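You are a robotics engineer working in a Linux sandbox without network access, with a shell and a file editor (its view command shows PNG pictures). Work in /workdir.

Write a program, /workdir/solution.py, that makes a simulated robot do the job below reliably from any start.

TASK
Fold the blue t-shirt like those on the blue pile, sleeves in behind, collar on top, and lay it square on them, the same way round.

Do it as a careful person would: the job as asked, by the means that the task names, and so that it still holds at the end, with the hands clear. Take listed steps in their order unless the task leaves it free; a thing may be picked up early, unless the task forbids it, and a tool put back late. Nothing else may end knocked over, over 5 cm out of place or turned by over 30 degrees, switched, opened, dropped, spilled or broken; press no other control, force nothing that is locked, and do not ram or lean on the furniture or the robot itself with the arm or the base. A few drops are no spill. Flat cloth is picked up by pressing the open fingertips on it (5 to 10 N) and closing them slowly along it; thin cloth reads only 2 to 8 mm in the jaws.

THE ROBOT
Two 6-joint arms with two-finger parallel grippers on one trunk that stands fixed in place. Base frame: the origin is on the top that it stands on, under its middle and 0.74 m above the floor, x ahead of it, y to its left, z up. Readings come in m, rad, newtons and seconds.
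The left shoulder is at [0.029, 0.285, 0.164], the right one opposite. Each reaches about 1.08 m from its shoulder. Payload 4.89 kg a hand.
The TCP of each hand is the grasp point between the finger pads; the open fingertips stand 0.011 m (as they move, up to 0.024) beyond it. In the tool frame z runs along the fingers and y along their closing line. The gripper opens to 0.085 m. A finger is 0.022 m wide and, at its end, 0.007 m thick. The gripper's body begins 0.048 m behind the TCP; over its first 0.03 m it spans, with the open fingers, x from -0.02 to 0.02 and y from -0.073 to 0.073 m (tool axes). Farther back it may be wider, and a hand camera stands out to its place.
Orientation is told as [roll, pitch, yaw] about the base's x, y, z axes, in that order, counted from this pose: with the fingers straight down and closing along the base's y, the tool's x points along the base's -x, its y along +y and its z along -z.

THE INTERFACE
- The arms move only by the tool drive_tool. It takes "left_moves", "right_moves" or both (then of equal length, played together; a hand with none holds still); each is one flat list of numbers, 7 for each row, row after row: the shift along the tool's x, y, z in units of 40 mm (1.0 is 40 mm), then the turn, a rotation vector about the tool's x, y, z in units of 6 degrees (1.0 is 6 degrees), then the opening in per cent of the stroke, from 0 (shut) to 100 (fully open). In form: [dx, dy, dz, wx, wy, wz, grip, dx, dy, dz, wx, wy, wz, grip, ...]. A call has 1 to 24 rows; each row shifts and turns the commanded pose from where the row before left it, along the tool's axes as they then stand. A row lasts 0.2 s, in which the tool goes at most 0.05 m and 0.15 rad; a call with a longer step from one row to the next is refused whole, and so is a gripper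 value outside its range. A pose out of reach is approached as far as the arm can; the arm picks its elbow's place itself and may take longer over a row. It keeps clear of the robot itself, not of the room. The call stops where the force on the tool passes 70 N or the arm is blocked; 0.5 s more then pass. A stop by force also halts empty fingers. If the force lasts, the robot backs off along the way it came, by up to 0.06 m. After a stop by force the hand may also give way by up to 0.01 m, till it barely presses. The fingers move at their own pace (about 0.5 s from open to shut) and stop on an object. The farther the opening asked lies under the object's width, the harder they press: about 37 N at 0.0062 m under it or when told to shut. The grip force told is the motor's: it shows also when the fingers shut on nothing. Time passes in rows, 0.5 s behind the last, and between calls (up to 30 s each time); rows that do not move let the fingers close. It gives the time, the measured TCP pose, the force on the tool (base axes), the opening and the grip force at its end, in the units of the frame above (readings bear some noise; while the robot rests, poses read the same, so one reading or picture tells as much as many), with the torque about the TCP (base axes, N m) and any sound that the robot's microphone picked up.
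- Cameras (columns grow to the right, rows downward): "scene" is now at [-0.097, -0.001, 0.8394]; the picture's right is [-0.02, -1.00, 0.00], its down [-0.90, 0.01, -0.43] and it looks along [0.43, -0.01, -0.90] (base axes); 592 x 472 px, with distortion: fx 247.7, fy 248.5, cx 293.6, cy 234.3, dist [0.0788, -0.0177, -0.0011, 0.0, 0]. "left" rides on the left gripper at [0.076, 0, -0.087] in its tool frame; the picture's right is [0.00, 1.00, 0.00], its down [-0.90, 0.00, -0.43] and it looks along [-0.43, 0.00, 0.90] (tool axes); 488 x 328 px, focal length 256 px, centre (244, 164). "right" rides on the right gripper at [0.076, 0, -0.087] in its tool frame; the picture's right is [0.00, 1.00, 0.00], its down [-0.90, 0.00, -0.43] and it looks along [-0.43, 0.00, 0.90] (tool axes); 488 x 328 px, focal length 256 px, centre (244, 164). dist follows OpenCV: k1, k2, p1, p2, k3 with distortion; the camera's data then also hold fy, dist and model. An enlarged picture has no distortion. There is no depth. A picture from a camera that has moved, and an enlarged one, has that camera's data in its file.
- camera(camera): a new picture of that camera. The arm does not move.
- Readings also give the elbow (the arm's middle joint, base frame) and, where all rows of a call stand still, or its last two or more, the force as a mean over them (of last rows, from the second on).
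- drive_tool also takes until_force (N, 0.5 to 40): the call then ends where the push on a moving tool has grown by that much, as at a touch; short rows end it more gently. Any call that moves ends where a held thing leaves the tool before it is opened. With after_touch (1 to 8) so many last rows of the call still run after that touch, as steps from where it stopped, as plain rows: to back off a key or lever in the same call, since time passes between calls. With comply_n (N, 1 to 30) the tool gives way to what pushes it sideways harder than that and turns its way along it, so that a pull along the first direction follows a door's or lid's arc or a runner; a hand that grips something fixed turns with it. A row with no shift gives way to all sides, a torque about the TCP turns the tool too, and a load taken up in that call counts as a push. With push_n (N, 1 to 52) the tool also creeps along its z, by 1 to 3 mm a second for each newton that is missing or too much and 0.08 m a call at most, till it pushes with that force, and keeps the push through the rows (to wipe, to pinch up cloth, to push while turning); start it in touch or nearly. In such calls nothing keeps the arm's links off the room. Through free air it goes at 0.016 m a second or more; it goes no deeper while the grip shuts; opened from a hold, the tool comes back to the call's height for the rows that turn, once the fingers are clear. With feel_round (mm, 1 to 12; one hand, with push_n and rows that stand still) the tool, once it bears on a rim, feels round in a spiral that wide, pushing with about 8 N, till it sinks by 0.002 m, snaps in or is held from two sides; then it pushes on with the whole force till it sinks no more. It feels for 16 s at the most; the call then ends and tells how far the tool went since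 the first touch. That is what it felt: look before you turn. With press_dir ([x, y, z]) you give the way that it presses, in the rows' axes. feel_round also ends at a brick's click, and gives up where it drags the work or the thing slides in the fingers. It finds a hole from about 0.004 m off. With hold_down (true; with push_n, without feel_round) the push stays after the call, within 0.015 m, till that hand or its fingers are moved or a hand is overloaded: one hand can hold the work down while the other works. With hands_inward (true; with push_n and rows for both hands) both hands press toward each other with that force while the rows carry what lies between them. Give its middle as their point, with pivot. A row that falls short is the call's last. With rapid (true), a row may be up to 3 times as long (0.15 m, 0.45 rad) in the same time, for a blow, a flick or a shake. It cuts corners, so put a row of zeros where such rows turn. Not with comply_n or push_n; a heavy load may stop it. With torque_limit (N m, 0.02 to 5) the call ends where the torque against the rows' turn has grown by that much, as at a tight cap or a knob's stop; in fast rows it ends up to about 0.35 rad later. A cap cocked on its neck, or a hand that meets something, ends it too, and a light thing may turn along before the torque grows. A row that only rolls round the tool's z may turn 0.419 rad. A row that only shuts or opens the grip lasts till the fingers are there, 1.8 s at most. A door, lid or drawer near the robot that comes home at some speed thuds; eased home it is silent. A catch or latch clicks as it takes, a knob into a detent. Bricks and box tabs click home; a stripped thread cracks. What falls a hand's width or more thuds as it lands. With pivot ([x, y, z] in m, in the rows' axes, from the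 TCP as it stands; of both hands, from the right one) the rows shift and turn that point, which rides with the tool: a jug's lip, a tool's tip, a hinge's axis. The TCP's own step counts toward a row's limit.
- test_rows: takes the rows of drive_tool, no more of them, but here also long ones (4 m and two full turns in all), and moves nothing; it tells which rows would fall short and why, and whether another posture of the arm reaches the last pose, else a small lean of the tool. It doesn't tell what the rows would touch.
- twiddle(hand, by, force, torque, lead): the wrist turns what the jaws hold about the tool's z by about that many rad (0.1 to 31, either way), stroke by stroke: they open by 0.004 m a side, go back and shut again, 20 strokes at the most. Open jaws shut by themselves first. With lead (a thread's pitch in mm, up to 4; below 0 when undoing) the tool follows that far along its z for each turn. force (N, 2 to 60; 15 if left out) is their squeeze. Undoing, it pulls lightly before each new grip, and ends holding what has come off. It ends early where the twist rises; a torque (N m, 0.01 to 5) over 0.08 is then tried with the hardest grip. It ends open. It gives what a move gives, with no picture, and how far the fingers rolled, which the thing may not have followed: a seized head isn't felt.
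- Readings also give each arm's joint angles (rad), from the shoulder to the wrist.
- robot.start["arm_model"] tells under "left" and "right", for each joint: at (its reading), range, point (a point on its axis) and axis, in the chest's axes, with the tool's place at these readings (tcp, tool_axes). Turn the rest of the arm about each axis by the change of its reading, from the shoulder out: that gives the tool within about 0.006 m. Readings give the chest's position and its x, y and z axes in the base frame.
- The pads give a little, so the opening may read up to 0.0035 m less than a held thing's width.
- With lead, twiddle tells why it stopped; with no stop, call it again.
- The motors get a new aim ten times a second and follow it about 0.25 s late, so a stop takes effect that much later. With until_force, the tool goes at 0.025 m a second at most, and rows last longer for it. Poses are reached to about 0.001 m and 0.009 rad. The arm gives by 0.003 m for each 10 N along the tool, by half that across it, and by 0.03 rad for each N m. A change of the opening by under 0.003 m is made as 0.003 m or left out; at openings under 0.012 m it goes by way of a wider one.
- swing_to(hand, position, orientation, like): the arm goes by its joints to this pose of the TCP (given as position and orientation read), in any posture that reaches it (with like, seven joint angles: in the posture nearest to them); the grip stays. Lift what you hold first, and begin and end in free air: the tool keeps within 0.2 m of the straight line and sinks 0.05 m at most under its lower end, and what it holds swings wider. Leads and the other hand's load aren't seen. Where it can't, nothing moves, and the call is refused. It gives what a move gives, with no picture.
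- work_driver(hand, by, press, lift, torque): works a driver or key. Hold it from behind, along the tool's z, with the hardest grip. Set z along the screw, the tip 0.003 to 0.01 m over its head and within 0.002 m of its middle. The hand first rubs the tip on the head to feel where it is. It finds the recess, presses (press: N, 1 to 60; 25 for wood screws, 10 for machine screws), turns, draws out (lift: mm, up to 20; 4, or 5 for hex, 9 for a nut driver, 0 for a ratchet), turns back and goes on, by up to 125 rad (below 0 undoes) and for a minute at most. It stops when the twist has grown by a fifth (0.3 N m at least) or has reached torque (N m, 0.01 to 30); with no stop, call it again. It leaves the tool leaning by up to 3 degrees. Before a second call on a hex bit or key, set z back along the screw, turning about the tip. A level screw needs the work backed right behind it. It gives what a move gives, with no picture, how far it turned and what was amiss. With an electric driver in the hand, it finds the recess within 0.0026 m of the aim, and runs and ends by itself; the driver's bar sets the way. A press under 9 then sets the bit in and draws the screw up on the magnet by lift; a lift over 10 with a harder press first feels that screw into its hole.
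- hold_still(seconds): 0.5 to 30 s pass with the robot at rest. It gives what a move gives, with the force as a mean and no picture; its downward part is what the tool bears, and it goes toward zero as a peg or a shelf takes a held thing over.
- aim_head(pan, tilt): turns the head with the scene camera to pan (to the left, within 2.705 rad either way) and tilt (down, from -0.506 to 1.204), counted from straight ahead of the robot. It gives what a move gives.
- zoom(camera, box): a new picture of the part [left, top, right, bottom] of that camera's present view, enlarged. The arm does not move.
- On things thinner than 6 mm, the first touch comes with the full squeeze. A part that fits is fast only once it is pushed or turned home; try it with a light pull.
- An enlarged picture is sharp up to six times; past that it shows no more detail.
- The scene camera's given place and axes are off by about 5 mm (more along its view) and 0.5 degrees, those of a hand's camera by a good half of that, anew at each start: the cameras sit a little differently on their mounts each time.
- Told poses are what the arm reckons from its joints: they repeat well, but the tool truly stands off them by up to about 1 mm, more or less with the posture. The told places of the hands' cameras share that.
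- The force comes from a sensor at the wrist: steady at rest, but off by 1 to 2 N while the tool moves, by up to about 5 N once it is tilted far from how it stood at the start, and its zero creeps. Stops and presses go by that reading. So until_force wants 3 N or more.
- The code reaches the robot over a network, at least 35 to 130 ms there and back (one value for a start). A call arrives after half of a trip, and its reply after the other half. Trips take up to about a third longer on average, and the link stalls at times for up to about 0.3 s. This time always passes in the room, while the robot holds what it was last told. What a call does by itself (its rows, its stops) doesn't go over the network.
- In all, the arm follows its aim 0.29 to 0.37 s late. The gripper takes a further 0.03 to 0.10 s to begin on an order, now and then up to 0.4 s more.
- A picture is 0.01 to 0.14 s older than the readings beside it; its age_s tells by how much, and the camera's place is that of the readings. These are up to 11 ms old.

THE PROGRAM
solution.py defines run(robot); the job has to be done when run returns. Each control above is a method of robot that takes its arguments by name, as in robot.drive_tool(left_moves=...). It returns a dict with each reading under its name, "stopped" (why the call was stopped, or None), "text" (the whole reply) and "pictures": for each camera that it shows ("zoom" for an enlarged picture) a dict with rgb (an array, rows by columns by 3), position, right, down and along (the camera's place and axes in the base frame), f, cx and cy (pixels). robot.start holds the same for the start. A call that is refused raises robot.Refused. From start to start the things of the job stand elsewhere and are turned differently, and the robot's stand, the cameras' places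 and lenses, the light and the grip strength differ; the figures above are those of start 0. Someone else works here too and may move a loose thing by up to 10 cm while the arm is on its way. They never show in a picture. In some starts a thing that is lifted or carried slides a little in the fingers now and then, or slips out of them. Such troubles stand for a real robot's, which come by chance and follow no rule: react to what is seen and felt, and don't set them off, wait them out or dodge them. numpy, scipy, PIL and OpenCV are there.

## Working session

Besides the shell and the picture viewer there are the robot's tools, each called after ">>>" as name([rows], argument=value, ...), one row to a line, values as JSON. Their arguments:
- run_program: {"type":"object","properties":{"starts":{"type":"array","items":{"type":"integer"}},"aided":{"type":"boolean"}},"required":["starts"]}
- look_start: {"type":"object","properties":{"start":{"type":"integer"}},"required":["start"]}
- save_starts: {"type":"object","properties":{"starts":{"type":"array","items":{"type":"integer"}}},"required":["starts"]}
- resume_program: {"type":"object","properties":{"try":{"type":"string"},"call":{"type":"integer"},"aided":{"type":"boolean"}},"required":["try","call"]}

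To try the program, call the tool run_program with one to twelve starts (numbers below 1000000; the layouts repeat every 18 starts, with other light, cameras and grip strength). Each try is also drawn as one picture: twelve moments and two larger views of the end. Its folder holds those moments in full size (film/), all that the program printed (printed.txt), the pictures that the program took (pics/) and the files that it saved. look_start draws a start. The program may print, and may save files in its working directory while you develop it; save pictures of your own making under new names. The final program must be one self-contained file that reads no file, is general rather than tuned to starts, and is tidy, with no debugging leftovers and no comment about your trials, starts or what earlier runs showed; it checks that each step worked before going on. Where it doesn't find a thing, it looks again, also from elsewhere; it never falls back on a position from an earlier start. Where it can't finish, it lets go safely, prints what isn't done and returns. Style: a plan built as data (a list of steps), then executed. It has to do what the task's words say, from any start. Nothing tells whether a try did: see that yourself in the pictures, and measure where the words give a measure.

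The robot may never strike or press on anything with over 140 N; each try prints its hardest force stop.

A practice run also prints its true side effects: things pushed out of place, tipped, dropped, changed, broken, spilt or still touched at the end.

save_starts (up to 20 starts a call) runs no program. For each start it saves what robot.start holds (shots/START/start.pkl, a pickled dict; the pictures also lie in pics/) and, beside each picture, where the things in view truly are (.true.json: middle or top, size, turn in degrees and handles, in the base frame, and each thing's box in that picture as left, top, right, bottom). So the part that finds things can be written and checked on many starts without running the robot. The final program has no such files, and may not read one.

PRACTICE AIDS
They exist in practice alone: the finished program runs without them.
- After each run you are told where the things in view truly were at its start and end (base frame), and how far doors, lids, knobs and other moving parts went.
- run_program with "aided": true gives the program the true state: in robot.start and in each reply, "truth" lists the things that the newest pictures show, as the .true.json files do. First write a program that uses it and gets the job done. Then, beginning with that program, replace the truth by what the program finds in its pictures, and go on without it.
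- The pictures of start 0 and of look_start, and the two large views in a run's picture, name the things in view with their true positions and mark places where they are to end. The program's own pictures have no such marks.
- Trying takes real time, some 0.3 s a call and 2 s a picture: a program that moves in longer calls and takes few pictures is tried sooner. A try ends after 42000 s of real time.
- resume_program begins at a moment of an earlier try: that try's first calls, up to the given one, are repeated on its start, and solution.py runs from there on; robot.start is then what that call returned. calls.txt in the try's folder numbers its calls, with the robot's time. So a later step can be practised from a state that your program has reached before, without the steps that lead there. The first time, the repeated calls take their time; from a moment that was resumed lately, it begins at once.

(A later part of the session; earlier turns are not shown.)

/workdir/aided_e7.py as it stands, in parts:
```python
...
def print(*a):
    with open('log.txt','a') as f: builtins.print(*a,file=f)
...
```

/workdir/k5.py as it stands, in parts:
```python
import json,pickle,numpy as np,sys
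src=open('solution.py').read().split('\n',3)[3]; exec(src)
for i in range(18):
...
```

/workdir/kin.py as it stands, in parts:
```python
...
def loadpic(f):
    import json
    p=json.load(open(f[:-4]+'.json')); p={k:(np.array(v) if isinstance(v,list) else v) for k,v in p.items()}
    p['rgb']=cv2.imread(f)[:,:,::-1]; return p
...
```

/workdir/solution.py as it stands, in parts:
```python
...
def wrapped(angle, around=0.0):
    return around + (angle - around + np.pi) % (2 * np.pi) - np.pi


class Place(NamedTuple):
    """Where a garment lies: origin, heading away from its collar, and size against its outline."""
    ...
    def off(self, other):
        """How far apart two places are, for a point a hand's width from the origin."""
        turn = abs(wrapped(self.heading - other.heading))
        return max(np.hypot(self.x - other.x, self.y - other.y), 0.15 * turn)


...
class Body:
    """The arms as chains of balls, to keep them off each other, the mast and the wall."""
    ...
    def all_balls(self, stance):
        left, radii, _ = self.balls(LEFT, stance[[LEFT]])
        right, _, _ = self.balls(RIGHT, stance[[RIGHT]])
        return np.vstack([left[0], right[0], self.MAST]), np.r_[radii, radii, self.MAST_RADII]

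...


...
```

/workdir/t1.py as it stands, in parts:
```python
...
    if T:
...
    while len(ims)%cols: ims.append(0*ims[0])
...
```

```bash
        turns = Rotation.from_matrix((into_tool @ axes[1:]).reshape(-1, 3, 3)).as_rotvec()
        moves = np.dstack([shifts / 0.04, turns.reshape(shifts.shape) / np.radians(6),
                           np.clip(path[1:, :, GRIP], 0, 100)])
        reply = self.robot.drive_tool(left_moves=moves[:, LEFT].ravel().tolist(),
                                      right_moves=moves[:, RIGHT].ravel().tolist(), **options)
        self.stance = path[-1]
        self.note(reply)
        if reply['stopped'] and 'held thing' not in reply['stopped']:
            raise Trouble(reply['stopped'])

    def move(self, ways, step=0.045, hands_holding=0):
        """Goes through the ways, past any row that falls short, while enough hands hold."""
        rows = rows_through(self.stance, self.body.route(self.stance, ways), step)
        for _ in range(len(rows) // MAX_ROWS + 4):
            batch = rows[:MAX_ROWS]
            self.drive(batch)
            misses = apart(np.array(batch), self.stance)
            passed = len(batch) if misses[-1] < 0.008 else 1 + int(np.argmin(misses))
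            if self.trail:
                self.trail += batch[:passed]
            if np.sum(self.gaps > THINNEST_PINCH) < hands_holding:
                raise Trouble('the cloth slipped out of the fingers')
            rows = rows_through(self.stance, rows[passed:], step)
            if not rows:
                return
        raise Trouble('the arms keep falling short of their way')

    def pinch(self, stance, force, strokes, thickness):
        """Presses the open fingertips on the cloth and closes them slowly along it."""
        self.move([changed(stance, rise=0.025), stance])
        if apart(self.stance, stance) > 0.012:
            raise Trouble('the hands did not get down to the cloth')
        self.trail = [changed(stance, rise=0.008, grip=0)]
        opening = stance[LEFT, GRIP]
        grips = [opening, *np.linspace(opening, 15, strokes), 0]
        for _ in range(3):
            self.drive([changed(self.stance, grip=grip) for grip in grips], push_n=force)
            if self.gaps.max() < THICKEST_PINCH:
                break
            grips = [0, 0]
        if self.gaps.min() < thickness or self.gaps.max() > THICKEST_PINCH:
            raise Trouble(f'the jaws hold {np.round(1000 * self.gaps, 1)} mm of cloth')

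    def release(self, stance, opening, *ways):
        """Opens the fingers, draws them out of the cloth and goes on through the ways."""
        self.trail = []
        opened = changed(stance, grip=opening)
        self.move([opened, opened, changed(opened, back=0.015), changed(opened, back=0.03),
                   self.body.eased(changed(opened, back=0.065), margin=0.025), *ways])
        if self.gaps.min() < THICKEST_PINCH:
            raise Trouble('the fingers did not open')

    def let_go(self):
        """Takes whatever is held back the way it came, lets go and lifts the hands clear."""
        if self.trail:
            way_back, self.trail = self.trail[::-1], []
            self.move(way_back)
        clear = self.body.eased(changed(self.stance, back=0.065, rise=0.05, grip=50))
        self.release(self.stance, 50, clear)


# ---------------------------------------------------------------------------------------
# Sight. Pictures are laid onto the table, and a garment's outline is fitted to them.

CELL = 0.002
TABLE = np.dstack(np.meshgrid(np.arange(-0.10, 0.70, CELL), np.arange(-0.60, 0.76, CELL),
                              indexing='ij'))
COARSE = 4  # cells to a step where less detail will do


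class Outline(NamedTuple):
    """A garment from above, in metres along and across it from its origin."""
    half: tuple      # the corners of one side, from the far end to the collar
    heights: tuple   # of its lower and its upper edge
    print_at: float  # how far along it the lettering is

    def corners(self):
        return np.vstack([self.half, np.array(self.half)[::-1] * (1, -1)])

    def edge(self, spacing=0.008):
        """Points along the outline, and the outward normal at each."""
        corners, points, normals = self.corners(), [], []
        for a, b in zip(corners, np.roll(corners, -1, axis=0)):
            length = np.linalg.norm(b - a)
            for along in np.arange(spacing, length - spacing / 2, spacing):
                points.append(a + (b - a) * along / length)
                normals.append(np.array([b[1] - a[1], a[0] - b[0]]) / length)
        return np.array(points), np.array(normals)


SHIRT = Outline(((0.43, 0.165), (0.165, 0.165), (0.18, 0.203), (0.089, 0.256), (0.028, 0.157),
                 (-0.01, 0.063), (-0.02, 0.054), (-0.005, 0.03)), (0.001, 0.003), 0.178)
STRIP = Outline(((0.43, 0.09), (0.002, 0.09), (-0.02, 0.054), (-0.005, 0.03)),
                (0.006, 0.012), 0.178)
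PILE = Outline(((0.113, 0.087), (-0.097, 0.093), (-0.12, 0.055), (-0.107, 0.03)),
               (0.008, 0.032), 0.085)
FULL_PILE = PILE._replace(heights=(0.008, 0.06), print_at=0.075)


class TopView:
    """A picture laid onto the table.

    `cloth` is 1 on blue cloth, -1 on bare wood and 0 where neither is seen; `printed` is 1
    on what is light amid the cloth.
    """

    def __init__(self, picture, centres, radii):
        self.eye = np.array(picture['position'])
        rays = np.dstack([TABLE, np.zeros(TABLE.shape[:2])]) - self.eye
        rays /= np.linalg.norm(rays, axis=-1, keepdims=True)
        image = cv2.GaussianBlur(np.float32(picture['rgb']), (0, 0), 0.7)
        red, _, blue = cv2.split(cv2.remap(image, self.pixels(picture, rays), None,
                                           cv2.INTER_LINEAR, borderValue=(np.nan,) * 3))
        clear = np.isfinite(red) & (rays[..., Z] < -0.4) & ~self.behind(rays, centres, radii)
        red, blue = np.where(clear, red, 0), np.where(clear, blue, 0)
        blueness = np.log((blue + 10) / (red + 10))
        bluish = blueness > 0.45
        self.cloth = self.printed = np.zeros_like(red)
        if bluish.sum() > 500:
            level, shade = np.median(blueness[bluish]), np.median(red[bluish])
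            cloth = np.clip((blueness - level + 0.38) / 0.12, 0, 1)
            wood = np.clip((level - 0.76 - blueness) / 0.12, 0, 1) * (red > 1.1 * shade)
            amid = cv2.morphologyEx(cloth, cv2.MORPH_CLOSE, np.ones((17, 17), np.uint8))
            self.cloth = (cloth - wood) * clear
            self.printed = amid * (red > 1.6 * shade)

    @staticmethod
    def pixels(picture, rays):
        depth = rays @ picture['along']
        depth[depth < 0.4] = np.nan
        x, y = rays @ picture['right'] / depth, rays @ picture['down'] / depth
        k1, k2, p1, p2, k3 = picture['dist'] if picture.get('dist') is not None else [0] * 5
        r2 = x * x + y * y
        bulge = 1 + r2 * (k1 + r2 * (k2 + r2 * k3))
        u = x * bulge + 2 * p1 * x * y + p2 * (r2 + 2 * x * x)
        v = y * bulge + 2 * p2 * x * y + p1 * (r2 + 2 * y * y)
        pixels = np.dstack([picture['f'] * u + picture['cx'],
                            (picture.get('fy') or picture['f']) * v + picture['cy']])
        return np.float32(np.nan_to_num(pixels, nan=-9))

    def behind(self, rays, centres, radii):
        """Which rays meet one of the balls, those of the camera's own hand left aside."""
        distances = np.linalg.norm(centres - self.eye, axis=1)
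        far = distances > 0.15
        limits = np.sqrt(distances[far] ** 2 - (radii[far] + 0.012) ** 2)
        met = np.any(rays[::COARSE, ::COARSE] @ (centres[far] - self.eye).T > limits, axis=-1)
        return cv2.resize(np.uint8(met), rays.shape[1::-1], interpolation=cv2.INTER_NEAREST) > 0

    def sample(self, layer, points, z):
        """A layer's values where points at height z show."""
        on_table = self.eye[:2] + (points - self.eye[:2]) * self.eye[Z] / (self.eye[Z] - z)
        return map_coordinates(layer, np.moveaxis((on_table - TABLE[0, 0]) / CELL, -1, 0), order=1)

    def weight(self, points):
        return 0.1 / (np.sum((points - self.eye[:2]) ** 2, axis=-1) + self.eye[Z] ** 2)

    def edges(self, points, normals, heights, reach):
        """Looks along each normal for a step from cloth to wood.

        Gives how far out it lies, where one was found, and where there plainly is none.
        """
        flank = 7
        count = round(reach / CELL) + flank
        steps = CELL * np.arange(-count, count + 1)
        z = np.where(np.sum(normals * (self.eye[:2] - points), axis=1) > 0, *heights)
        spots = points[:, None] + steps[:, None] * normals[:, None]
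        profiles = self.sample(self.cloth, spots, z[:, None, None])
        drop = np.sign(np.arange(flank, -flank - 1, -1)) / (2 * flank)
        falls = sliding_window_view(profiles, len(drop), axis=1) @ drop
        peaks = np.maximum(0, falls - falls.max(axis=1, keepdims=True) + 0.15)
        found = falls.max(axis=1) > 0.6
        return (peaks @ steps[flank:-flank] / peaks.sum(axis=1), found,
                ~found & (np.abs(profiles.mean(axis=1)) > 0.6))


def search(outline, views, near, turn):
    """The coarse place where the outline best matches the views."""
    grid, step = TABLE[::COARSE, ::COARSE], COARSE * CELL
    cloth = printed = known = 1e-6
    for view in views:
        weight = view.weight(grid)
        seen = view.sample(view.cloth, grid, outline.heights[1])
        lettering = view.sample(cv2.blur(view.printed, (COARSE, COARSE)), grid, outline.heights[1])
        cloth, printed = cloth + weight * seen, printed + weight * lettering
        known = known + weight * np.maximum(np.abs(seen), lettering)
    cloth, printed = np.float32(cloth / (known + 0.01)), np.float32(printed / (known + 0.01))
    allowed = True if near is None else np.linalg.norm(grid - near.at(0.0), axis=-1) < 0.14
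    size = int(np.linalg.norm(outline.corners(), axis=1).max() / step) + 5
    words = [(outline.print_at + along, across) for along, across in
             ((-0.02, -0.04), (0.02, -0.04), (0.02, 0.04), (-0.02, 0.04))]

    def stencil(corners, heading):
        cells = Place(0, 0, heading).spread(corners)[:, ::-1] / step + size
        blank = np.zeros((2 * size + 1, 2 * size + 1), np.float32)
        return cv2.fillPoly(blank, [np.int32(np.round(cells))], 1)

    def match(layer, kernel):
        return cv2.filter2D(layer, -1, kernel, borderType=cv2.BORDER_CONSTANT)

    best, best_score = None, -np.inf
    for heading in np.arange(-turn, turn, np.radians(4)) + (near.heading if near else 0.0):
        inside, letters = stencil(outline.corners(), heading), stencil(words, heading)
        rim = cv2.dilate(inside, np.ones((7, 7), np.uint8)) - inside
        scores = (match(cloth, inside / inside.sum() - rim / rim.sum())
                  + match(printed, letters / letters.sum()))
        scores = np.where(allowed, scores, -np.inf)
        if scores.max() > best_score:
            best_score = scores.max()
            best = Place(*grid.reshape(-1, 2)[scores.argmax()], wrapped(heading))
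    return best


def fit(outline, views, place):
    """Draws the outline onto the cloth's edges.

    Gives its place, the share of it that is seen in the direction where that is least, and
    the share that the views belie.
    """
    own_points, own_normals = outline.edge()
    stiffness = np.diag([1e-3, 1e-3, 1e-4, 5e-3, 5e-3])
    for reach in (0.03, 0.02, 0.012, 0.012, 0.012):
        points, normals = place.spread(own_points), own_normals @ place.axes()
        turning = own_points[:, 0] * own_normals[:, 1] - own_points[:, 1] * own_normals[:, 0]
        slopes = np.column_stack([normals, turning, own_points * own_normals])
        offsets, found, belied = map(np.array, zip(*(
            view.edges(points, normals, outline.heights, reach) for view in views)))
        nearness = np.array([view.weight(points) for view in views])
        weights = found * nearness / (1 + (2 * offsets / reach) ** 2)
        pull = (np.sum(weights * offsets, axis=0) @ slopes
                + stiffness @ (0, 0, 0, 1 - place.length, 1 - place.width))
        place = Place(*(place + np.linalg.solve(slopes.T * weights.sum(axis=0) @ slopes + stiffness,
                                                pull)))
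    judge = np.argmax(nearness * (found | belied), axis=0), np.arange(len(points))
    seen, whole = (np.linalg.eigvalsh(n.T @ n)[0] for n in (normals[found[judge]], normals))
    return place, seen / whole, belied[judge].mean()


def locate(outline, views, near=None, turn=np.pi):
    """Where the garment lies, or None if the views don't show it well enough."""
    place, seen, belied = fit(outline, views, search(outline, views, near, turn))
    right_size = max(abs(place.length - 1), abs(place.width - 1)) < 0.2
    return place if seen > 0.4 and belied < 0.15 and right_size else None


def print_shows(outline, view, place):
    """Whether the lettering is on top, at the end of the garment where it belongs."""
    spots = np.mgrid[-0.025:0.025:CELL, -0.04:0.04:CELL].reshape(2, -1).T + (outline.print_at, 0)
    return view.sample(view.printed, place.spread(spots), outline.heights[1]).mean() > 0.05


# ---------------------------------------------------------------------------------------
# The job.

THINNEST_PINCH, ALL_LAYERS, THICKEST_PINCH = 0.0013, 0.0045, 0.016
CREASE_ENDS = (0.020, 0.418)  # along the shirt: at its shoulder and at its hem
CREASE_ACROSS = 0.091
STRIP_MIDDLE, STRIP_HOLD = 0.217, 0.04
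STRIP_LEAN = np.array([-0.11, -0.33])
TOLERANCE = 0.025

# Lifting the shirt: share of the way ahead and sideways, height, share of the turn.
LIFT = ((0.12, 0.15, 0.066, 0.0), (0.39, 0.55, 0.176, 0.16), (0.59, 0.85, 0.276, 0.4),
        (0.75, 1.0, 0.34, 0.65), (1.0, 1.0, 0.368, 1.0))
# Laying it down, first its lower side and then, going back over that, its body: distance
# from the strip's middle line, height, tilt of the hands.
HANG_ACROSS = 0.125
LAY_SIDE = ((0.105, 0.338, 0.0), (-0.024, 0.239, 0.0), (-0.119, 0.178, 0.0))
LAY_BODY = ((-0.052, 0.168, 0.15), (0.005, 0.102, 0.35), (0.067, 0.035, 0.5), (0.086, 0.016, 0.5))
# Bringing the folded shirt over the pile and draping it: distance along and across from the
# pile's middle, height, tilt of the hands, lean of the left and of the right hand.
ARRIVE = ((-0.055, -0.04, 0.29, 0.7, -0.05, -0.45), (-0.078, 0.0, 0.268, 0.75, -0.03, -0.5))
DRAPE = ((-0.078, 0.0, 0.24, 0.75, -0.03, -0.5), (-0.045, 0.0, 0.202, 0.68, -0.08, -0.47),
         (0.009, 0.0, 0.151, 0.6, -0.15, -0.42), (0.084, 0.0, 0.078, 0.6, -0.15, -0.38),
         (0.102, 0.0, 0.058, 0.6, -0.13, -0.35))
# Where to look from: the hands' middle, their height and half their distance, the head's pan.
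LOOKOUTS = (((0.47, -0.03), 0.22, 0.20, 0.15), ((0.47, -0.10), 0.32, 0.16, 0.35),
            ((0.42, 0.05), 0.34, 0.28, -0.1))
HEAD_TILT = 1.1


class Job:
    """What is known so far, and the steps. Each checks itself and raises Trouble if it failed."""

    def __init__(self, robot):
        self.robot = robot
        self.arms = Arms(robot)
        self.body = self.arms.body
        self.shirt = self.strip = self.pile = self.workplace = None
        self.survey_view = self.pile_measured = self.pile_from_head = None
        self.crease_lean = (0.0, 0.0)

    def look(self, *cameras):
        centres, radii = self.body.all_balls(self.arms.stance)
        if self.arms.trail:
            tips = self.arms.stance[:, :3]
            hanging = np.linspace(tips, tips - 0.17 * UP, 4).reshape(-1, 3)
            centres, radii = np.vstack([centres, hanging]), np.r_[radii, [0.07] * len(hanging)]
        return [TopView(self.robot.camera(camera=camera)['pictures'][camera], centres, radii)
                for camera in cameras]

    def lookouts(self):
        """Takes the hands and the head to one lookout after the other."""
        for middle, z, half, pan in LOOKOUTS:
            stance = self.body.eased(bar(np.array(middle), z, QUARTER, half, grip=100))
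            if apart(self.arms.stance, stance) > 0.01:
                self.arms.move([stance])
            self.robot.aim_head(pan=pan, tilt=HEAD_TILT)
            yield

    def pile_views(self):
        """Takes the left hand to one place over the pile after the other and looks down."""
        for x, y, z, yaw in ((0.02, 0.02, 0.22, -0.5), (0.04, -0.02, 0.29, -0.2)):
            stance = np.array([[self.pile.x + x, self.pile.y + y, z, yaw, 0, 0.4, 100],
                               [0.47, -0.15, 0.22, QUARTER, 0, 0, 100]])
            self.arms.move([self.body.eased(stance)])
            yield self.look('left')[0]

    def follow_pile(self):
        """Moves the measured pile by as much as the head sees it moved; tells if it was seen."""
        seen = locate(PILE, self.look('scene'), self.pile, 0.7)
        if seen is not None:
            moved = seen.off(self.pile_from_head) > 0.008
            shift = np.subtract(seen, self.pile_from_head) * (1, 1, 1, 0, 0) * moved
            self.pile = Place(*(self.pile_measured + wrapped(shift)))
        return seen is not None

    def survey(self):
        self.shirt = self.pile = None
        for _ in self.lookouts():
            views = self.look('scene')
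            self.shirt = self.shirt or locate(SHIRT, views)
            if self.pile is None:
                self.pile, self.survey_view = locate(PILE, views), views[0]
            if self.shirt and self.pile:
                return
        raise Trouble('the pile is not in sight' if self.shirt else 'no shirt lies spread out')

    def measure_pile(self):
        for view in self.pile_views():
            pile = locate(PILE, [view], self.pile)
            if pile and print_shows(PILE, view, pile):
                self.pile = self.pile_measured = pile
                self.pile_from_head = locate(PILE, [self.survey_view], pile, 0.3)
                if self.pile_from_head is None or pile.off(self.pile_from_head) > 0.03:
                    raise Trouble('the pile is no longer where it was')
                return
        raise Trouble('the pile is not seen from above')

    def crease(self):
        """The crease's middle, its angle from the hem to the shoulder, and half its length."""
        first, last = CREASE_ENDS[0], CREASE_ENDS[1] * self.shirt.length
        return (self.shirt.at((first + last) / 2, CREASE_ACROSS),
                wrapped(self.shirt.heading + np.pi, QUARTER), (last - first) / 2)

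    def crease_stance(self):
        middle, angle, half = self.crease()
        return self.body.eased(bar(middle, 0.004, angle, half, grip=36), 0.03, may_roll=False)

    def approach_shirt(self):
        for _ in range(3):
            middle, angle, half = self.crease()
            hover = bar(middle * (1, 0.7) + (0.03, 0), 0.15, angle, half - 0.03,
                        lean=self.crease_stance()[:, PITCH], grip=36)
            self.arms.move([self.body.eased(hover)])
            seen = locate(SHIRT, self.look(*HANDS, 'scene'), self.shirt, 0.7)
            if seen is None:
                raise Trouble('the shirt is not seen under the hands')
            moved, self.shirt = seen.off(self.shirt), seen
            if moved < 0.03:
                return
        raise Trouble('the shirt does not lie still')

    def pinch_crease(self):
        stance = self.crease_stance()
        self.crease_lean = stance[:, PITCH]
        self.arms.pinch(seated(stance), force=7, strokes=5, thickness=THINNEST_PINCH)

    def holding_crease(self, middle, z, angle, tilt=0.0):
        half = self.crease()[2] + 0.003
        return self.body.eased(bar(middle, z, angle, half, tilt, self.crease_lean), 0.025)

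    def choose_workplace(self):
        """The strip is to lie across the table, within easy reach and clear of the pile."""
        self.workplace = Place(0.44, min(0.20, self.pile.y - 0.15), -QUARTER)

    def lift_shirt(self):
        self.choose_workplace()
        middle, angle, _ = self.crease()
        way = self.workplace.at(STRIP_MIDDLE, HANG_ACROSS) - middle
        self.arms.move([self.holding_crease(middle + way * (ahead, aside), z,
                                            angle + (QUARTER - angle) * turn)
                        for ahead, aside, z, turn in LIFT], hands_holding=2)

    def lay_strip(self):
        self.follow_pile()
        self.choose_workplace()
        for path, step in ((LAY_SIDE, 0.035), (LAY_BODY, 0.03)):
            ways = [self.holding_crease(self.workplace.at(STRIP_MIDDLE, across), z, QUARTER, tilt)
                    for across, z, tilt in path]
            self.arms.move(ways, step, hands_holding=1)
        self.arms.release(ways[-1], 30)

    def find_strip(self):
        for _ in self.lookouts():
            self.strip = locate(STRIP, self.look(*HANDS), self.workplace, 0.7)
            if self.strip:
                return
        raise Trouble('the shirt does not lie as a straight strip with its sleeves under it')

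    def strip_stance(self):
        middle = self.strip.at(STRIP_MIDDLE * self.strip.length)
        return seated(bar(middle, 0.008, wrapped(self.strip.heading + QUARTER), STRIP_HOLD,
                          lean=STRIP_LEAN, grip=70))

    def approach_strip(self):
        self.arms.move([changed(self.strip_stance(), rise=0.11)])
        seen = locate(STRIP, self.look(*HANDS, 'scene'), self.strip, 0.7)
        if seen is None or seen.off(self.strip) > 0.02:
            raise Trouble('the strip is no longer where it was')

    def pinch_strip(self):
        self.arms.pinch(self.strip_stance(), force=8, strokes=7, thickness=ALL_LAYERS)

    def holding_strip(self, middle, z, heading, tilt, lean):
        angle = wrapped(heading + QUARTER, QUARTER)
        return self.body.eased(bar(middle, z, angle, STRIP_HOLD + 0.001, tilt, lean), 0.02)

    def carry_strip(self):
        middle, heading = self.strip.at(STRIP_MIDDLE * self.strip.length), self.strip.heading
        turn = wrapped(self.pile.heading - heading)
        self.arms.move([self.holding_strip(middle, z, heading, 0.0, STRIP_LEAN - toe)
                        for z, toe in ((0.10, 0.04), (0.236, 0.08))], hands_holding=2)
        for share, z in ((0.5, 0.30), (0.2, 0.32), (0.35, 0.38)):
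            self.arms.move([self.holding_strip(middle + share * (self.pile.at(0.0) - middle), z,
                                               heading + 1.2 * share * turn, 0.3,
                                               STRIP_LEAN - 0.08)], hands_holding=1)
            if self.follow_pile():
                return
        raise Trouble('the pile is not in sight')

    def drape(self):
        for path, step in ((ARRIVE, 0.04), (DRAPE, 0.028)):
            ways = [self.holding_strip(self.pile.at(along, across), z, self.pile.heading, tilt, lean)
                    for along, across, z, tilt, *lean in path]
            self.arms.move(ways, step, hands_holding=int(path is ARRIVE))
        clear = self.body.eased(changed(ways[-1], back=0.09, rise=0.04, grip=35))
        self.arms.release(ways[-1], 35, clear)

    def inspect(self):
        for view in self.pile_views():
            stack = locate(FULL_PILE, [view], self.pile, 0.3)
            if stack and print_shows(FULL_PILE, view, stack):
                overhang = stack.spread(PILE.corners()) - self.pile.spread(PILE.corners())
                if np.abs(overhang @ self.pile.axes().T).max() < TOLERANCE:
                    return
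        raise Trouble('the shirt does not lie square on the pile')


class Step(NamedTuple):
    aim: str
    action: Callable
    retry_from: Optional[Callable] = None


PLAN = [
    Step('find the shirt and the pile', Job.survey),
    Step('measure the pile', Job.measure_pile, retry_from=Job.survey),
    Step('go over the shirt', Job.approach_shirt, retry_from=Job.survey),
    Step('pinch the side crease', Job.pinch_crease, retry_from=Job.approach_shirt),
    Step('lift the shirt', Job.lift_shirt, retry_from=Job.survey),
    Step('fold the sides and sleeves in behind', Job.lay_strip, retry_from=Job.find_strip),
    Step('check the strip', Job.find_strip),
    Step('go over the strip', Job.approach_strip, retry_from=Job.find_strip),
    Step('pinch the strip across its middle', Job.pinch_strip, retry_from=Job.find_strip),
    Step('fold it in half and carry it', Job.carry_strip, retry_from=Job.find_strip),
    Step('lay it on the pile', Job.drape),
    Step('see that it lies square on the pile', Job.inspect),
]
MAX_RETRIES = 5


def run(robot):
    job, index, retries = Job(robot), 0, 0
    actions = [step.action for step in PLAN]
    while index < len(PLAN):
        step = PLAN[index]
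        try:
            step.action(job)
            index += 1
        except (Trouble, robot.Refused) as trouble:
            print(f'Could not {step.aim}: {trouble}.')
            retries += 1
            may_retry = step.retry_from is not None and retries <= MAX_RETRIES
            try:
                job.arms.let_go()
            except (Trouble, robot.Refused) as hindrance:
                print(f'Could not put the shirt down: {hindrance}.')
                may_retry = False
            if not may_retry:
                print('Not done:', '; '.join(left.aim for left in PLAN[index:]) + '.')
                return
            index = actions.index(step.retry_from)
    print('The shirt lies folded on the pile.')
E
cat > t1.py <<'E'
"""scene-only survey on saved starts"""
import pickle,json,sys,time,numpy as np,cv2
import solution as S
def truth(things):
    T=[t for t in things if t['name']=='blue t-shirt']; sh=pl=None
    if T:
        T=T[0]; c=np.array(T['own_corners'])[:,:2]; o=np.array(T['neck'][:2]); e=(c[0]+c[1])/2-o; sh=S.Place(*o,np.arctan2(e[1],e[0]))
    P=[t for t in things if 'yaw' in t and t['centre'][2]>0.02]
    if P: pl=S.Place(*P[0]['centre'][:2],np.radians(P[0]['yaw']-90))
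    return sh,pl
def err(p,t):
    if t is None: return 'no truth'.ljust(34)
    d=(p.at(0)-t.at(0))@t.axes().T
    return '%5.1f %5.1f %6.1f° L%.3f W%.3f'%(*(1000*d),np.degrees(S.wrapped(p.heading-t.heading)),p.length,p.width)
def draw(view,items,scale=1):
    im=np.dstack([np.clip(view.cloth,0,1),view.printed,np.clip(-view.cloth,0,1)*0.6]); im=np.ascontiguousarray((im*255).astype('u1'))
    for o,p in items:
        if p is None: continue
        q=p.spread(o.corners()); z=np.mean(o.heights); q=view.eye[:2]+(q-view.eye[:2])*view.eye[2]/(view.eye[2]-z)
        cv2.polylines(im,[np.int32(np.round((q-S.TABLE[0,0])/S.CELL))[:,::-1]],True,(0,255,255))
        cv2.circle(im,tuple(np.int32((p.at(o.print_at)-S.TABLE[0,0])/S.CELL)[::-1].tolist()),3,(255,255,255))
    return np.ascontiguousarray(im[::-1,::-1])
def sheet(ims,cols,w=None,out='my/m.png'):
    if w: ims=[cv2.resize(i,(w,i.shape[0]*w//i.shape[1]),interpolation=cv2.INTER_AREA) for i in ims]
    while len(ims)%cols: ims.append(0*ims[0])
    cv2.imwrite(out,np.vstack([np.hstack(ims[i:i+cols]) for i in range(0,len(ims),cols)]))
if __name__=='__main__':
    ims=[]
    for i in list(range(18))+list(range(900,920)):
        d=pickle.load(open(f'shots/{i}/start.pkl','rb')); sh,pl=truth(json.load(open(f'shots/{i}/pics/000_scene.true.json'))['things'])
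        class R: start=d
        A=S.Arms(R); t0=time.time(); v=S.TopView(d['pictures']['scene'],*A.body.all_balls(A.stance)); t1=time.time(); out=[];it=[]
        for o,t in((S.SHIRT,sh),(S.PILE,pl)):
            p,seen,bel=S.fit(o,[v],S.search(o,[v],None,np.pi)); out.append(err(p,t)+' seen %.2f bel %.2f'%(seen,bel)); it.append((o,p))
        print('%3d'%i,' | '.join(out),'%.2f %.2f'%(t1-t0,time.time()-t1)); ims.append(draw(v,it))
    sheet(ims[:20],4,425)
E
python t1.py
```

```text
  0  10.3   6.3   -0.1° L1.002 W1.009 seen 0.69 bel 0.00 |   6.3   6.2   -0.0° L0.968 W0.999 seen 0.95 bel 0.00 0.06 0.50
  1   0.3   6.8    0.3° L1.000 W1.013 seen 0.68 bel 0.00 |  -4.8   9.5   -0.7° L0.989 W1.000 seen 0.38 bel 0.00 0.03 0.48
  2  11.7   4.8    0.0° L1.010 W1.015 seen 0.69 bel 0.00 |  10.0   6.6   -0.1° L0.984 W1.009 seen 0.90 bel 0.00 0.02 0.48
  3   9.1  -6.1   -0.3° L0.999 W1.010 seen 0.70 bel 0.00 |   6.7  -7.6   -1.0° L0.967 W1.001 seen 0.79 bel 0.00 0.02 0.48
  4   6.1  -6.9   -0.2° L0.990 W1.001 seen 0.72 bel 0.00 |  -6.0 -12.3   -0.7° L0.952 W0.985 seen 0.95 bel 0.00 0.02 0.47
  5   6.0   9.9    0.5° L0.997 W1.004 seen 0.75 bel 0.00 |  -4.1   8.4    0.5° L0.960 W0.992 seen 1.00 bel 0.00 0.02 0.48
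  6   9.0   8.0   -0.0° L1.007 W1.017 seen 0.76 bel 0.00 |   6.0  10.2   -0.3° L0.971 W1.004 seen 1.00 bel 0.00 0.02 0.48
  7   4.0  -2.2    0.4° L1.000 W1.012 seen 0.71 bel 0.00 |  -1.8   0.6   -0.3° L0.969 W1.001 seen 0.54 bel 0.00 0.02 0.49
  8  13.3  -7.2    0.1° L1.014 W1.020 seen 0.76 bel 0.00 |  10.7  -3.3   -0.3° L0.976 W0.995 seen 0.64 bel 0.00 0.02 0.49
  9  11.6  -1.9    0.0° L0.997 W1.006 seen 0.69 bel 0.00 |   4.3  -2.5   -0.4° L0.967 W1.002 seen 0.79 bel 0.00 0.02 0.49
 10   3.8  -3.4   -0.5° L0.988 W1.000 seen 0.66 bel 0.00 |  -4.3  -8.7   -2.1° L1.000 W1.000 seen 0.51 bel 0.00 0.03 0.48
 11  12.6   1.1    0.2° L1.011 W1.015 seen 0.67 bel 0.00 |  12.3   9.8   -1.1° L0.976 W1.013 seen 0.69 bel 0.00 0.02 0.47
 12  -4.0   8.7   -0.4° L0.986 W1.001 seen 0.70 bel 0.00 |  -9.0   3.9   -1.8° L0.957 W1.002 seen 0.69 bel 0.00 0.02 0.47
 13   5.2 -11.6    0.3° L1.000 W1.011 seen 0.76 bel 0.00 |  -6.7 -11.4   -0.3° L0.962 W0.997 seen 0.89 bel 0.00 0.02 0.47
 14   6.2   9.6    0.2° L1.014 W1.025 seen 0.70 bel 0.00 |  -2.0  18.3    0.1° L0.986 W1.015 seen 0.97 bel 0.00 0.02 0.47
 15   6.9   6.1    0.1° L1.021 W1.030 seen 0.64 bel 0.00 |  11.9  11.2   -0.3° L0.998 W1.025 seen 0.88 bel 0.00 0.02 0.47
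 16   7.1  -3.4    0.1° L0.986 W0.999 seen 0.73 bel 0.00 |   0.9  -8.0   -1.1° L0.955 W0.986 seen 0.64 bel 0.00 0.02 0.48
 17  11.7  -5.3   -0.3° L1.005 W1.016 seen 0.69 bel 0.00 |   6.5  -8.1   -0.7° L0.975 W1.002 seen 0.82 bel 0.00 0.02 0.47
900  -0.0   2.2   -0.4° L0.998 W1.008 seen 0.68 bel 0.00 |  -3.2  -0.7   -0.6° L0.965 W0.997 seen 1.00 bel 0.00 0.02 0.47
901  13.0   5.0    0.4° L1.002 W1.010 seen 0.70 bel 0.00 |   6.3   2.8   -0.3° L0.972 W1.001 seen 0.57 bel 0.00 0.03 0.48
902   5.8  -1.0   -0.1° L0.981 W0.993 seen 0.70 bel 0.00 |  -7.6  -9.4   -0.9° L0.955 W0.983 seen 0.83 bel 0.00 0.02 0.52
903   4.1  -7.0    0.6° L0.997 W1.009 seen 0.59 bel 0.00 |  -5.9  -6.1   -0.2° L0.965 W0.999 seen 0.72 bel 0.00 0.02 0.47
904  15.2   8.7   -0.1° L1.005 W1.011 seen 0.74 bel 0.00 |  14.5   6.3   -0.2° L0.982 W1.008 seen 0.87 bel 0.00 0.02 0.47
905  10.8  10.0   -0.1° L1.005 W1.012 seen 0.80 bel 0.00 |   7.9  12.2   -0.7° L0.972 W1.011 seen 0.69 bel 0.00 0.02 0.49
906   0.5  -2.6   -0.3° L0.998 W1.011 seen 0.75 bel 0.00 |  -2.7  -5.8   -0.9° L0.963 W0.995 seen 1.00 bel 0.00 0.02 0.47
907   5.6   2.9    0.1° L0.990 W1.000 seen 0.72 bel 0.00 |  -3.2  -0.9   -0.1° L0.963 W0.987 seen 0.76 bel 0.00 0.02 0.47
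908  17.5   4.1    0.1° L0.999 W1.004 seen 0.59 bel 0.00 |  10.9   4.1   -0.2° L0.972 W1.002 seen 0.69 bel 0.00 0.02 0.47
909  -0.6   7.7    0.3° L0.987 W0.999 seen 0.63 bel 0.00 | -12.7   4.7   -0.0° L0.961 W0.989 seen 0.85 bel 0.00 0.02 0.46
910   8.0  -5.0    0.0° L0.993 W1.004 seen 0.67 bel 0.00 |  -3.3  -7.3   -1.6° L1.000 W1.001 seen 0.54 bel 0.00 0.02 0.46
911  12.3   0.7   -0.3° L1.002 W1.009 seen 0.65 bel 0.00 |   9.5   1.8   -1.4° L0.975 W1.001 seen 0.61 bel 0.00 0.02 0.46
912   3.5   3.3    0.2° L0.999 W1.008 seen 0.76 bel 0.00 |  -2.0   3.1   -0.4° L0.968 W1.000 seen 1.00 bel 0.00 0.02 0.46
913   7.6  -4.7    0.2° L0.993 W1.004 seen 0.79 bel 0.00 |  -2.7  -6.9   -1.4° L0.962 W1.001 seen 0.61 bel 0.01 0.02 0.47
914  -1.6   3.0    0.1° L1.001 W1.010 seen 0.66 bel 0.00 |  -6.8   3.2   -0.6° L0.972 W1.001 seen 0.82 bel 0.00 0.03 0.47
915  10.3  -7.2    0.2° L1.008 W1.012 seen 0.67 bel 0.00 |   4.3  -8.3   -0.8° L0.979 W0.992 seen 0.77 bel 0.00 0.02 0.48
916  10.0  13.0   -0.5° L1.008 W1.016 seen 0.76 bel 0.00 |   6.6  17.3   -1.5° L0.988 W1.019 seen 0.58 bel 0.00 0.02 0.47
917   2.3  15.0   -0.4° L1.001 W1.006 seen 0.62 bel 0.00 |   7.0  14.1   -0.9° L0.981 W1.011 seen 0.74 bel 0.00 0.02 0.47
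918   3.3   7.8   -0.1° L0.998 W1.009 seen 0.71 bel 0.00 |  -1.0   8.3   -0.8° L0.969 W1.009 seen 0.74 bel 0.00 0.02 0.47
919   0.6   2.2    0.1° L0.993 W1.006 seen 0.69 bel 0.00 |  -5.5   2.8    0.1° L0.963 W1.000 seen 0.61 bel 0.00 0.02 0.47
```

View /workdir/my/m.png

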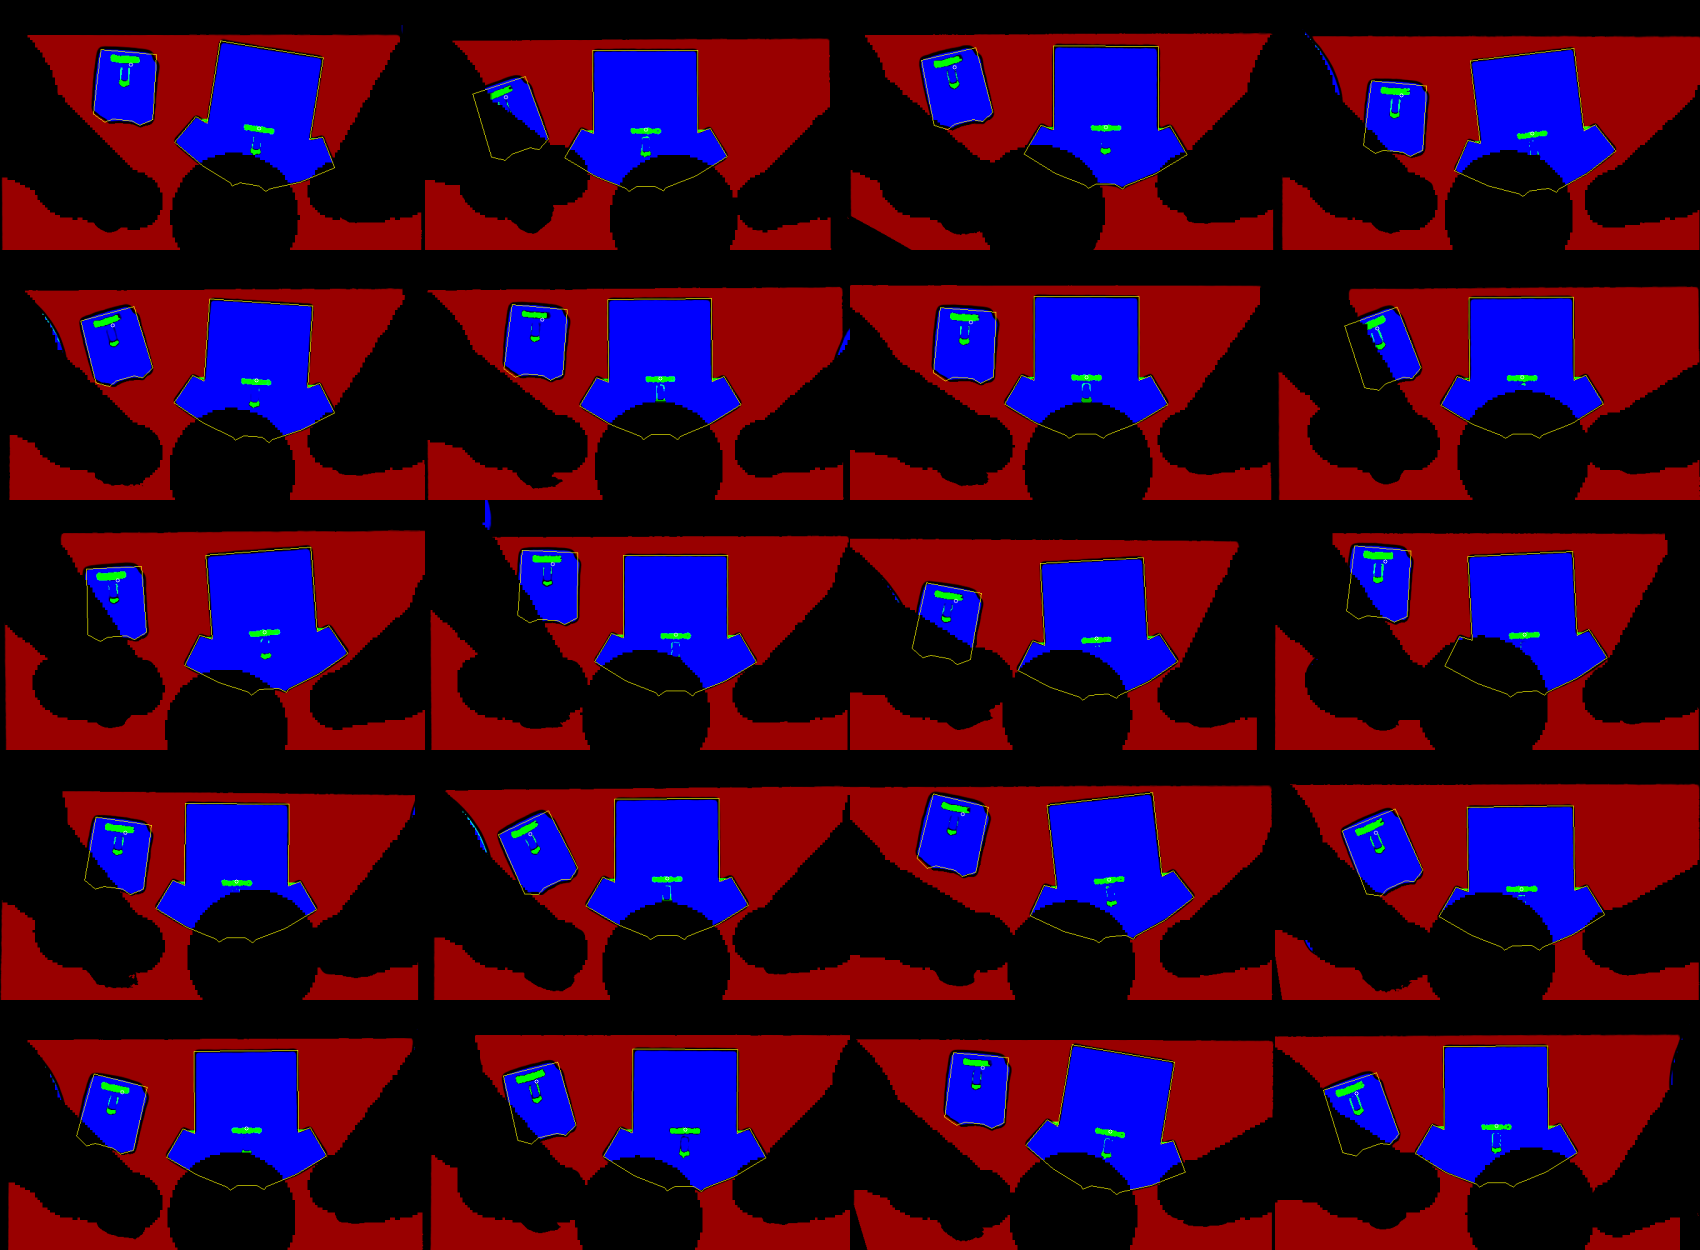

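```bash
cd /workdir && python - <<'E'
s=open('solution.py').read()
s=s.replace("""        return np.vstack([left[0], right[0], self.MAST]), np.r_[radii, radii, self.MAST_RADII]""","""        return np.vstack([left[0], right[0]]), np.r_[radii, radii]""")
open('solution.py','w').write(s)
E
cat > t2.py <<'E'
"""hand-camera fits on run 009"""
import pickle,json,sys,glob,re,ast,numpy as np,cv2
from scipy.spatial.transform import Rotation as Rot
import solution as S
from t1 import *
from kin import loadpic
CAM=np.array([[0,1,0],[-0.90,0,-0.43],[-0.43,0,0.90]]); CAM/=np.linalg.norm(CAM,axis=1)[:,None]
def pose(pic,hand):
    R=np.array([pic['right'],pic['down'],pic['along']]).T@CAM; tcp=pic['position']-R@[0.076,0,-0.087]
    e=Rot.from_matrix(R@S.DOWN).as_euler('ZXY'); e[0]=S.wrapped(e[0],(-1.5,1.5)[hand])
    return np.r_[tcp+S.TIP*R[:,2],e,50]
def views(body,L,R,*more,hang=False):
    st=np.array([pose(L,0),pose(R,1)]); c,r=body.all_balls(st)
    if hang:
        h=np.linspace(st[:,:3],st[:,:3]-0.17*S.UP,4).reshape(-1,3); c,r=np.vstack([c,h]),np.r_[r,[0.07]*len(h)]
    return [S.TopView(p,c,r) for p in (L,R,*more)]
def go(o,v,near,t,turn=0.7):
    p,seen,bel=S.fit(o,v,S.search(o,v,near,turn)); return p,err(p,t)+' s%.2f b%.2f'%(seen,bel)
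if __name__=='__main__':
  ims=[]; what=sys.argv[1]
  for i in range(12):
    d=pickle.load(open(f'shots/{i}/start.pkl','rb')); sh,pl=truth(json.load(open(f'shots/{i}/pics/000_scene.true.json'))['things']); B=S.Body(d)
    P={c:[loadpic(f) for f in sorted(glob.glob(f'runs/009_start{i}/pics/*_{c}.png'))] for c in('left','right','zoom')}
    T={m[0]:(np.array(ast.literal_eval(m[1])),np.array(ast.literal_eval(m[2]))) for m in re.findall(r'T (\w+) (\[\[.*?\]\]) neck (\[.*?\])',open(f'runs/009_start{i}/log.txt').read())}
    c,o=T['strip']; e=(c[0]+c[1])/2-o; st=S.Place(*o[:2],np.arctan2(e[1],e[0]))
    if what=='shirt':
        v=views(B,P['left'][1],P['right'][1],P['zoom'][1]); p,a=go(S.SHIRT,v,sh,sh); p2,b=go(S.SHIRT,v[:2],sh,sh)
        print('%2d'%i,a,'|',b); ims+=[draw(x,[(S.SHIRT,p)]) for x in v[:2]]
    if what=='strip':
        v=views(B,P['left'][2],P['right'][2]); p,a=go(S.STRIP,v,st,st); w=views(B,P['left'][3],P['right'][3],P['zoom'][4]); p2,b=go(S.STRIP,w,p,st)
        print('%2d'%i,a,'|',b,'off %.1f len %.3f'%(1000*p.off(p2),np.linalg.norm(e))); ims+=[draw(x,[(S.STRIP,p)]) for x in v[:2]]
    if what=='pile':
        v=views(B,P['left'][2],P['right'][2],P['zoom'][3])[2:]; p,a=go(S.PILE,v,pl,pl); w=views(B,P['left'][4],P['right'][4],P['zoom'][5],hang=True)[2:]; p2,b=go(S.PILE,w,p,pl)
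        u=views(B,P['left'][5],P['right'][5])[:1]; p3,c=go(S.FULL_PILE,u,pl,pl,0.3)
        print('%2d'%i,a,'|',b,'off %.1f'%(1000*p.off(p2)),'|',c,S.print_shows(S.FULL_PILE,u[0],p3)); ims+=[draw(w[0],[(S.PILE,p2)]),draw(u[0],[(S.FULL_PILE,p3)])]
  sheet(ims,4,425)
E
python t2.py shirt; python t2.py pile; cp my/m.png my/m2.png; python t2.py strip
```

```text
 0   2.1   2.0   -0.1° L1.016 W0.997 s0.80 b0.00 |   1.5   2.5   -0.2° L1.016 W0.997 s0.66 b0.00
 1   3.9   0.2   -0.1° L0.994 W1.016 s1.00 b0.00 |   4.1  -0.2   -0.1° L0.994 W1.017 s0.88 b0.00
 2   4.5   1.0   -0.0° L0.997 W1.007 s0.84 b0.00 |   4.0   1.0   -0.1° L0.998 W1.008 s0.79 b0.00
 3   5.1   4.1   -0.2° L0.997 W0.993 s0.88 b0.00 |   5.0   5.4   -0.2° L0.997 W0.992 s0.61 b0.00
 4   4.7   1.8    0.1° L0.998 W1.019 s0.82 b0.00 |   4.6   2.2    0.1° L0.998 W1.018 s0.76 b0.00
 5   4.0   0.3   -0.2° L0.999 W1.022 s0.97 b0.02 |   4.0  -0.1   -0.2° L0.999 W1.023 s0.88 b0.01
 6   7.6   1.6    0.3° L0.988 W1.016 s0.98 b0.00 |   7.5   1.5    0.3° L0.987 W1.016 s0.91 b0.00
 7   2.8   0.4    0.2° L1.005 W1.016 s0.93 b0.00 |   2.7   0.9    0.1° L1.005 W1.015 s0.86 b0.00
 8   3.0   1.1    0.1° L1.002 W1.012 s0.84 b0.00 |   2.7   1.3    0.1° L1.003 W1.011 s0.75 b0.00
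 9  10.2  -1.3    0.6° L0.986 W1.011 s0.86 b0.01 |  10.2  -0.7    0.6° L0.986 W1.008 s0.82 b0.01
10   2.2   1.5    0.3° L1.005 W1.000 s0.88 b0.00 |   2.2   2.3    0.2° L1.005 W0.999 s0.77 b0.00
11   5.4   2.0   -0.2° L1.003 W1.019 s0.87 b0.00 |   4.8   2.0   -0.3° L1.004 W1.019 s0.76 b0.00
 0   4.3   4.5   -0.3° L0.977 W1.004 s1.00 b0.00 |   4.3   4.8    0.2° L0.976 W0.998 s0.77 b0.00 off 1.5 |   8.3   0.6    0.7° L0.946 W1.065 s0.97 b0.00 True
 1  -5.3   8.7   -0.5° L0.978 W1.002 s0.69 b0.00 |  -4.8   8.2   -0.5° L0.971 W0.995 s0.69 b0.00 off 0.7 |   6.5  -0.8    0.6° L0.950 W1.032 s1.00 b0.00 True
 2   7.8   2.3   -1.5° L0.990 W0.981 s0.80 b0.01 |   8.1   2.8   -1.1° L0.989 W0.981 s0.56 b0.00 off 0.9 |   9.1  -0.4   -1.1° L0.946 W1.040 s0.95 b0.00 True
 3   5.2  -9.7   -0.6° L0.972 W0.997 s1.00 b0.00 |   5.4  -9.0   -1.1° L0.969 W1.001 s0.56 b0.00 off 1.4 | -11.2   5.9    8.1° L0.996 W1.058 s0.92 b0.08 True
 4  -7.8 -13.3   -0.7° L0.958 W0.988 s1.00 b0.00 |  -7.9 -12.7   -0.1° L0.958 W0.981 s0.86 b0.00 off 1.6 |  10.7   2.4   -0.6° L0.940 W0.989 s1.00 b0.00 True
 5  -5.9   6.7    0.3° L0.968 W0.998 s1.00 b0.00 |  -6.2   7.7    0.3° L0.971 W0.999 s0.72 b0.00 off 1.1 |  10.1   0.4   -0.4° L0.964 W1.017 s1.00 b0.00 True
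 6   4.6   8.9   -0.6° L0.980 W1.010 s1.00 b0.00 |   4.6   9.1   -0.2° L0.980 W1.005 s0.82 b0.00 off 1.0 |  10.1   0.5   -0.2° L0.949 W0.996 s0.97 b0.00 True
 7  -4.9  -0.9    0.6° L0.974 W1.003 s1.00 b0.00 |  -5.1  -0.2    1.2° L0.974 W0.996 s0.93 b0.00 off 1.5 |   8.3   4.7   -1.5° L0.974 W1.013 s1.00 b0.00 True
 8   8.1  -5.2    0.3° L0.984 W1.004 s1.00 b0.00 |   8.2  -4.6    0.9° L0.984 W0.997 s0.87 b0.00 off 1.8 |   7.7   4.9    0.7° L0.946 W0.960 s0.97 b0.00 True
 9   2.7  -4.2   -0.1° L0.973 W1.000 s1.00 b0.00 |   2.7  -3.8    0.7° L0.973 W0.992 s0.74 b0.00 off 2.0 |  12.9  -4.8   -0.9° L0.976 W1.021 s0.97 b0.00 True
10  -0.6 -11.5   -2.2° L0.964 W0.999 s0.62 b0.00 |  -5.6 -11.5   -2.2° L1.000 W0.999 s0.54 b0.00 off 5.0 |   6.3   4.8    0.6° L0.941 W0.976 s1.00 b0.00 True
11  10.1   3.4   -1.4° L0.985 W0.974 s0.74 b0.10 |   9.6   7.4   -0.4° L0.988 W1.001 s0.48 b0.00 off 4.0 |  11.3   3.0   -0.2° L0.954 W0.915 s1.00 b0.00 True
 0   0.6   2.9   -1.3° L1.011 W0.965 s1.00 b0.00 |  15.7   3.1   -1.6° L0.949 W1.011 s1.00 b0.01 off 15.1 len 0.429
 1   2.2   2.5   -1.2° L0.987 W0.976 s1.00 b0.00 |   9.3   7.9   -1.6° L0.975 W0.992 s1.00 b0.00 off 9.0 len 0.430
 2   2.4  -0.3   -0.8° L0.994 W0.975 s1.00 b0.00 |  10.9   5.1   -1.3° L0.970 W0.979 s1.00 b0.00 off 10.0 len 0.431
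 3   4.1   5.7   -2.5° L0.990 W0.945 s1.00 b0.00 |  17.1   1.9   -2.2° L0.957 W0.957 s1.00 b0.00 off 13.6 len 0.429
 4   4.1   3.3   -0.3° L0.990 W0.991 s1.00 b0.00 |  13.9   3.5   -0.8° L0.977 W1.004 s1.00 b0.00 off 9.8 len 0.430
 5   5.8   2.4   -1.1° L0.989 W0.972 s1.00 b0.00 |   9.2   4.9   -1.4° L0.982 W0.976 s1.00 b0.00 off 4.3 len 0.429
 6   5.9   8.7   -1.3° L0.986 W0.944 s1.00 b0.00 |  16.0  10.9   -2.4° L0.962 W0.939 s0.92 b0.02 off 10.3 len 0.432
 7   3.1   5.9   -0.8° L0.994 W0.959 s1.00 b0.00 |  11.0   7.8   -1.1° L0.973 W0.977 s0.98 b0.01 off 8.1 len 0.431
 8   1.5  10.8   -1.9° L1.003 W0.937 s1.00 b0.00 |  16.3  12.3   -2.3° L0.960 W0.944 s1.00 b0.00 off 14.8 len 0.433
 9  10.5   1.1   -0.0° L0.979 W0.944 s1.00 b0.00 |   9.6   6.9   -1.7° L0.977 W0.950 s0.97 b0.01 off 5.8 len 0.432
10   1.8   7.4   -0.8° L0.994 W0.935 s1.00 b0.00 |  17.9   7.1   -0.9° L0.951 W0.948 s1.00 b0.00 off 16.1 len 0.431
11   3.8   9.2   -1.8° L1.001 W0.906 s1.00 b0.00 |  13.1   7.3   -1.9° L0.971 W0.914 s1.00 b0.00 off 9.5 len 0.431
```

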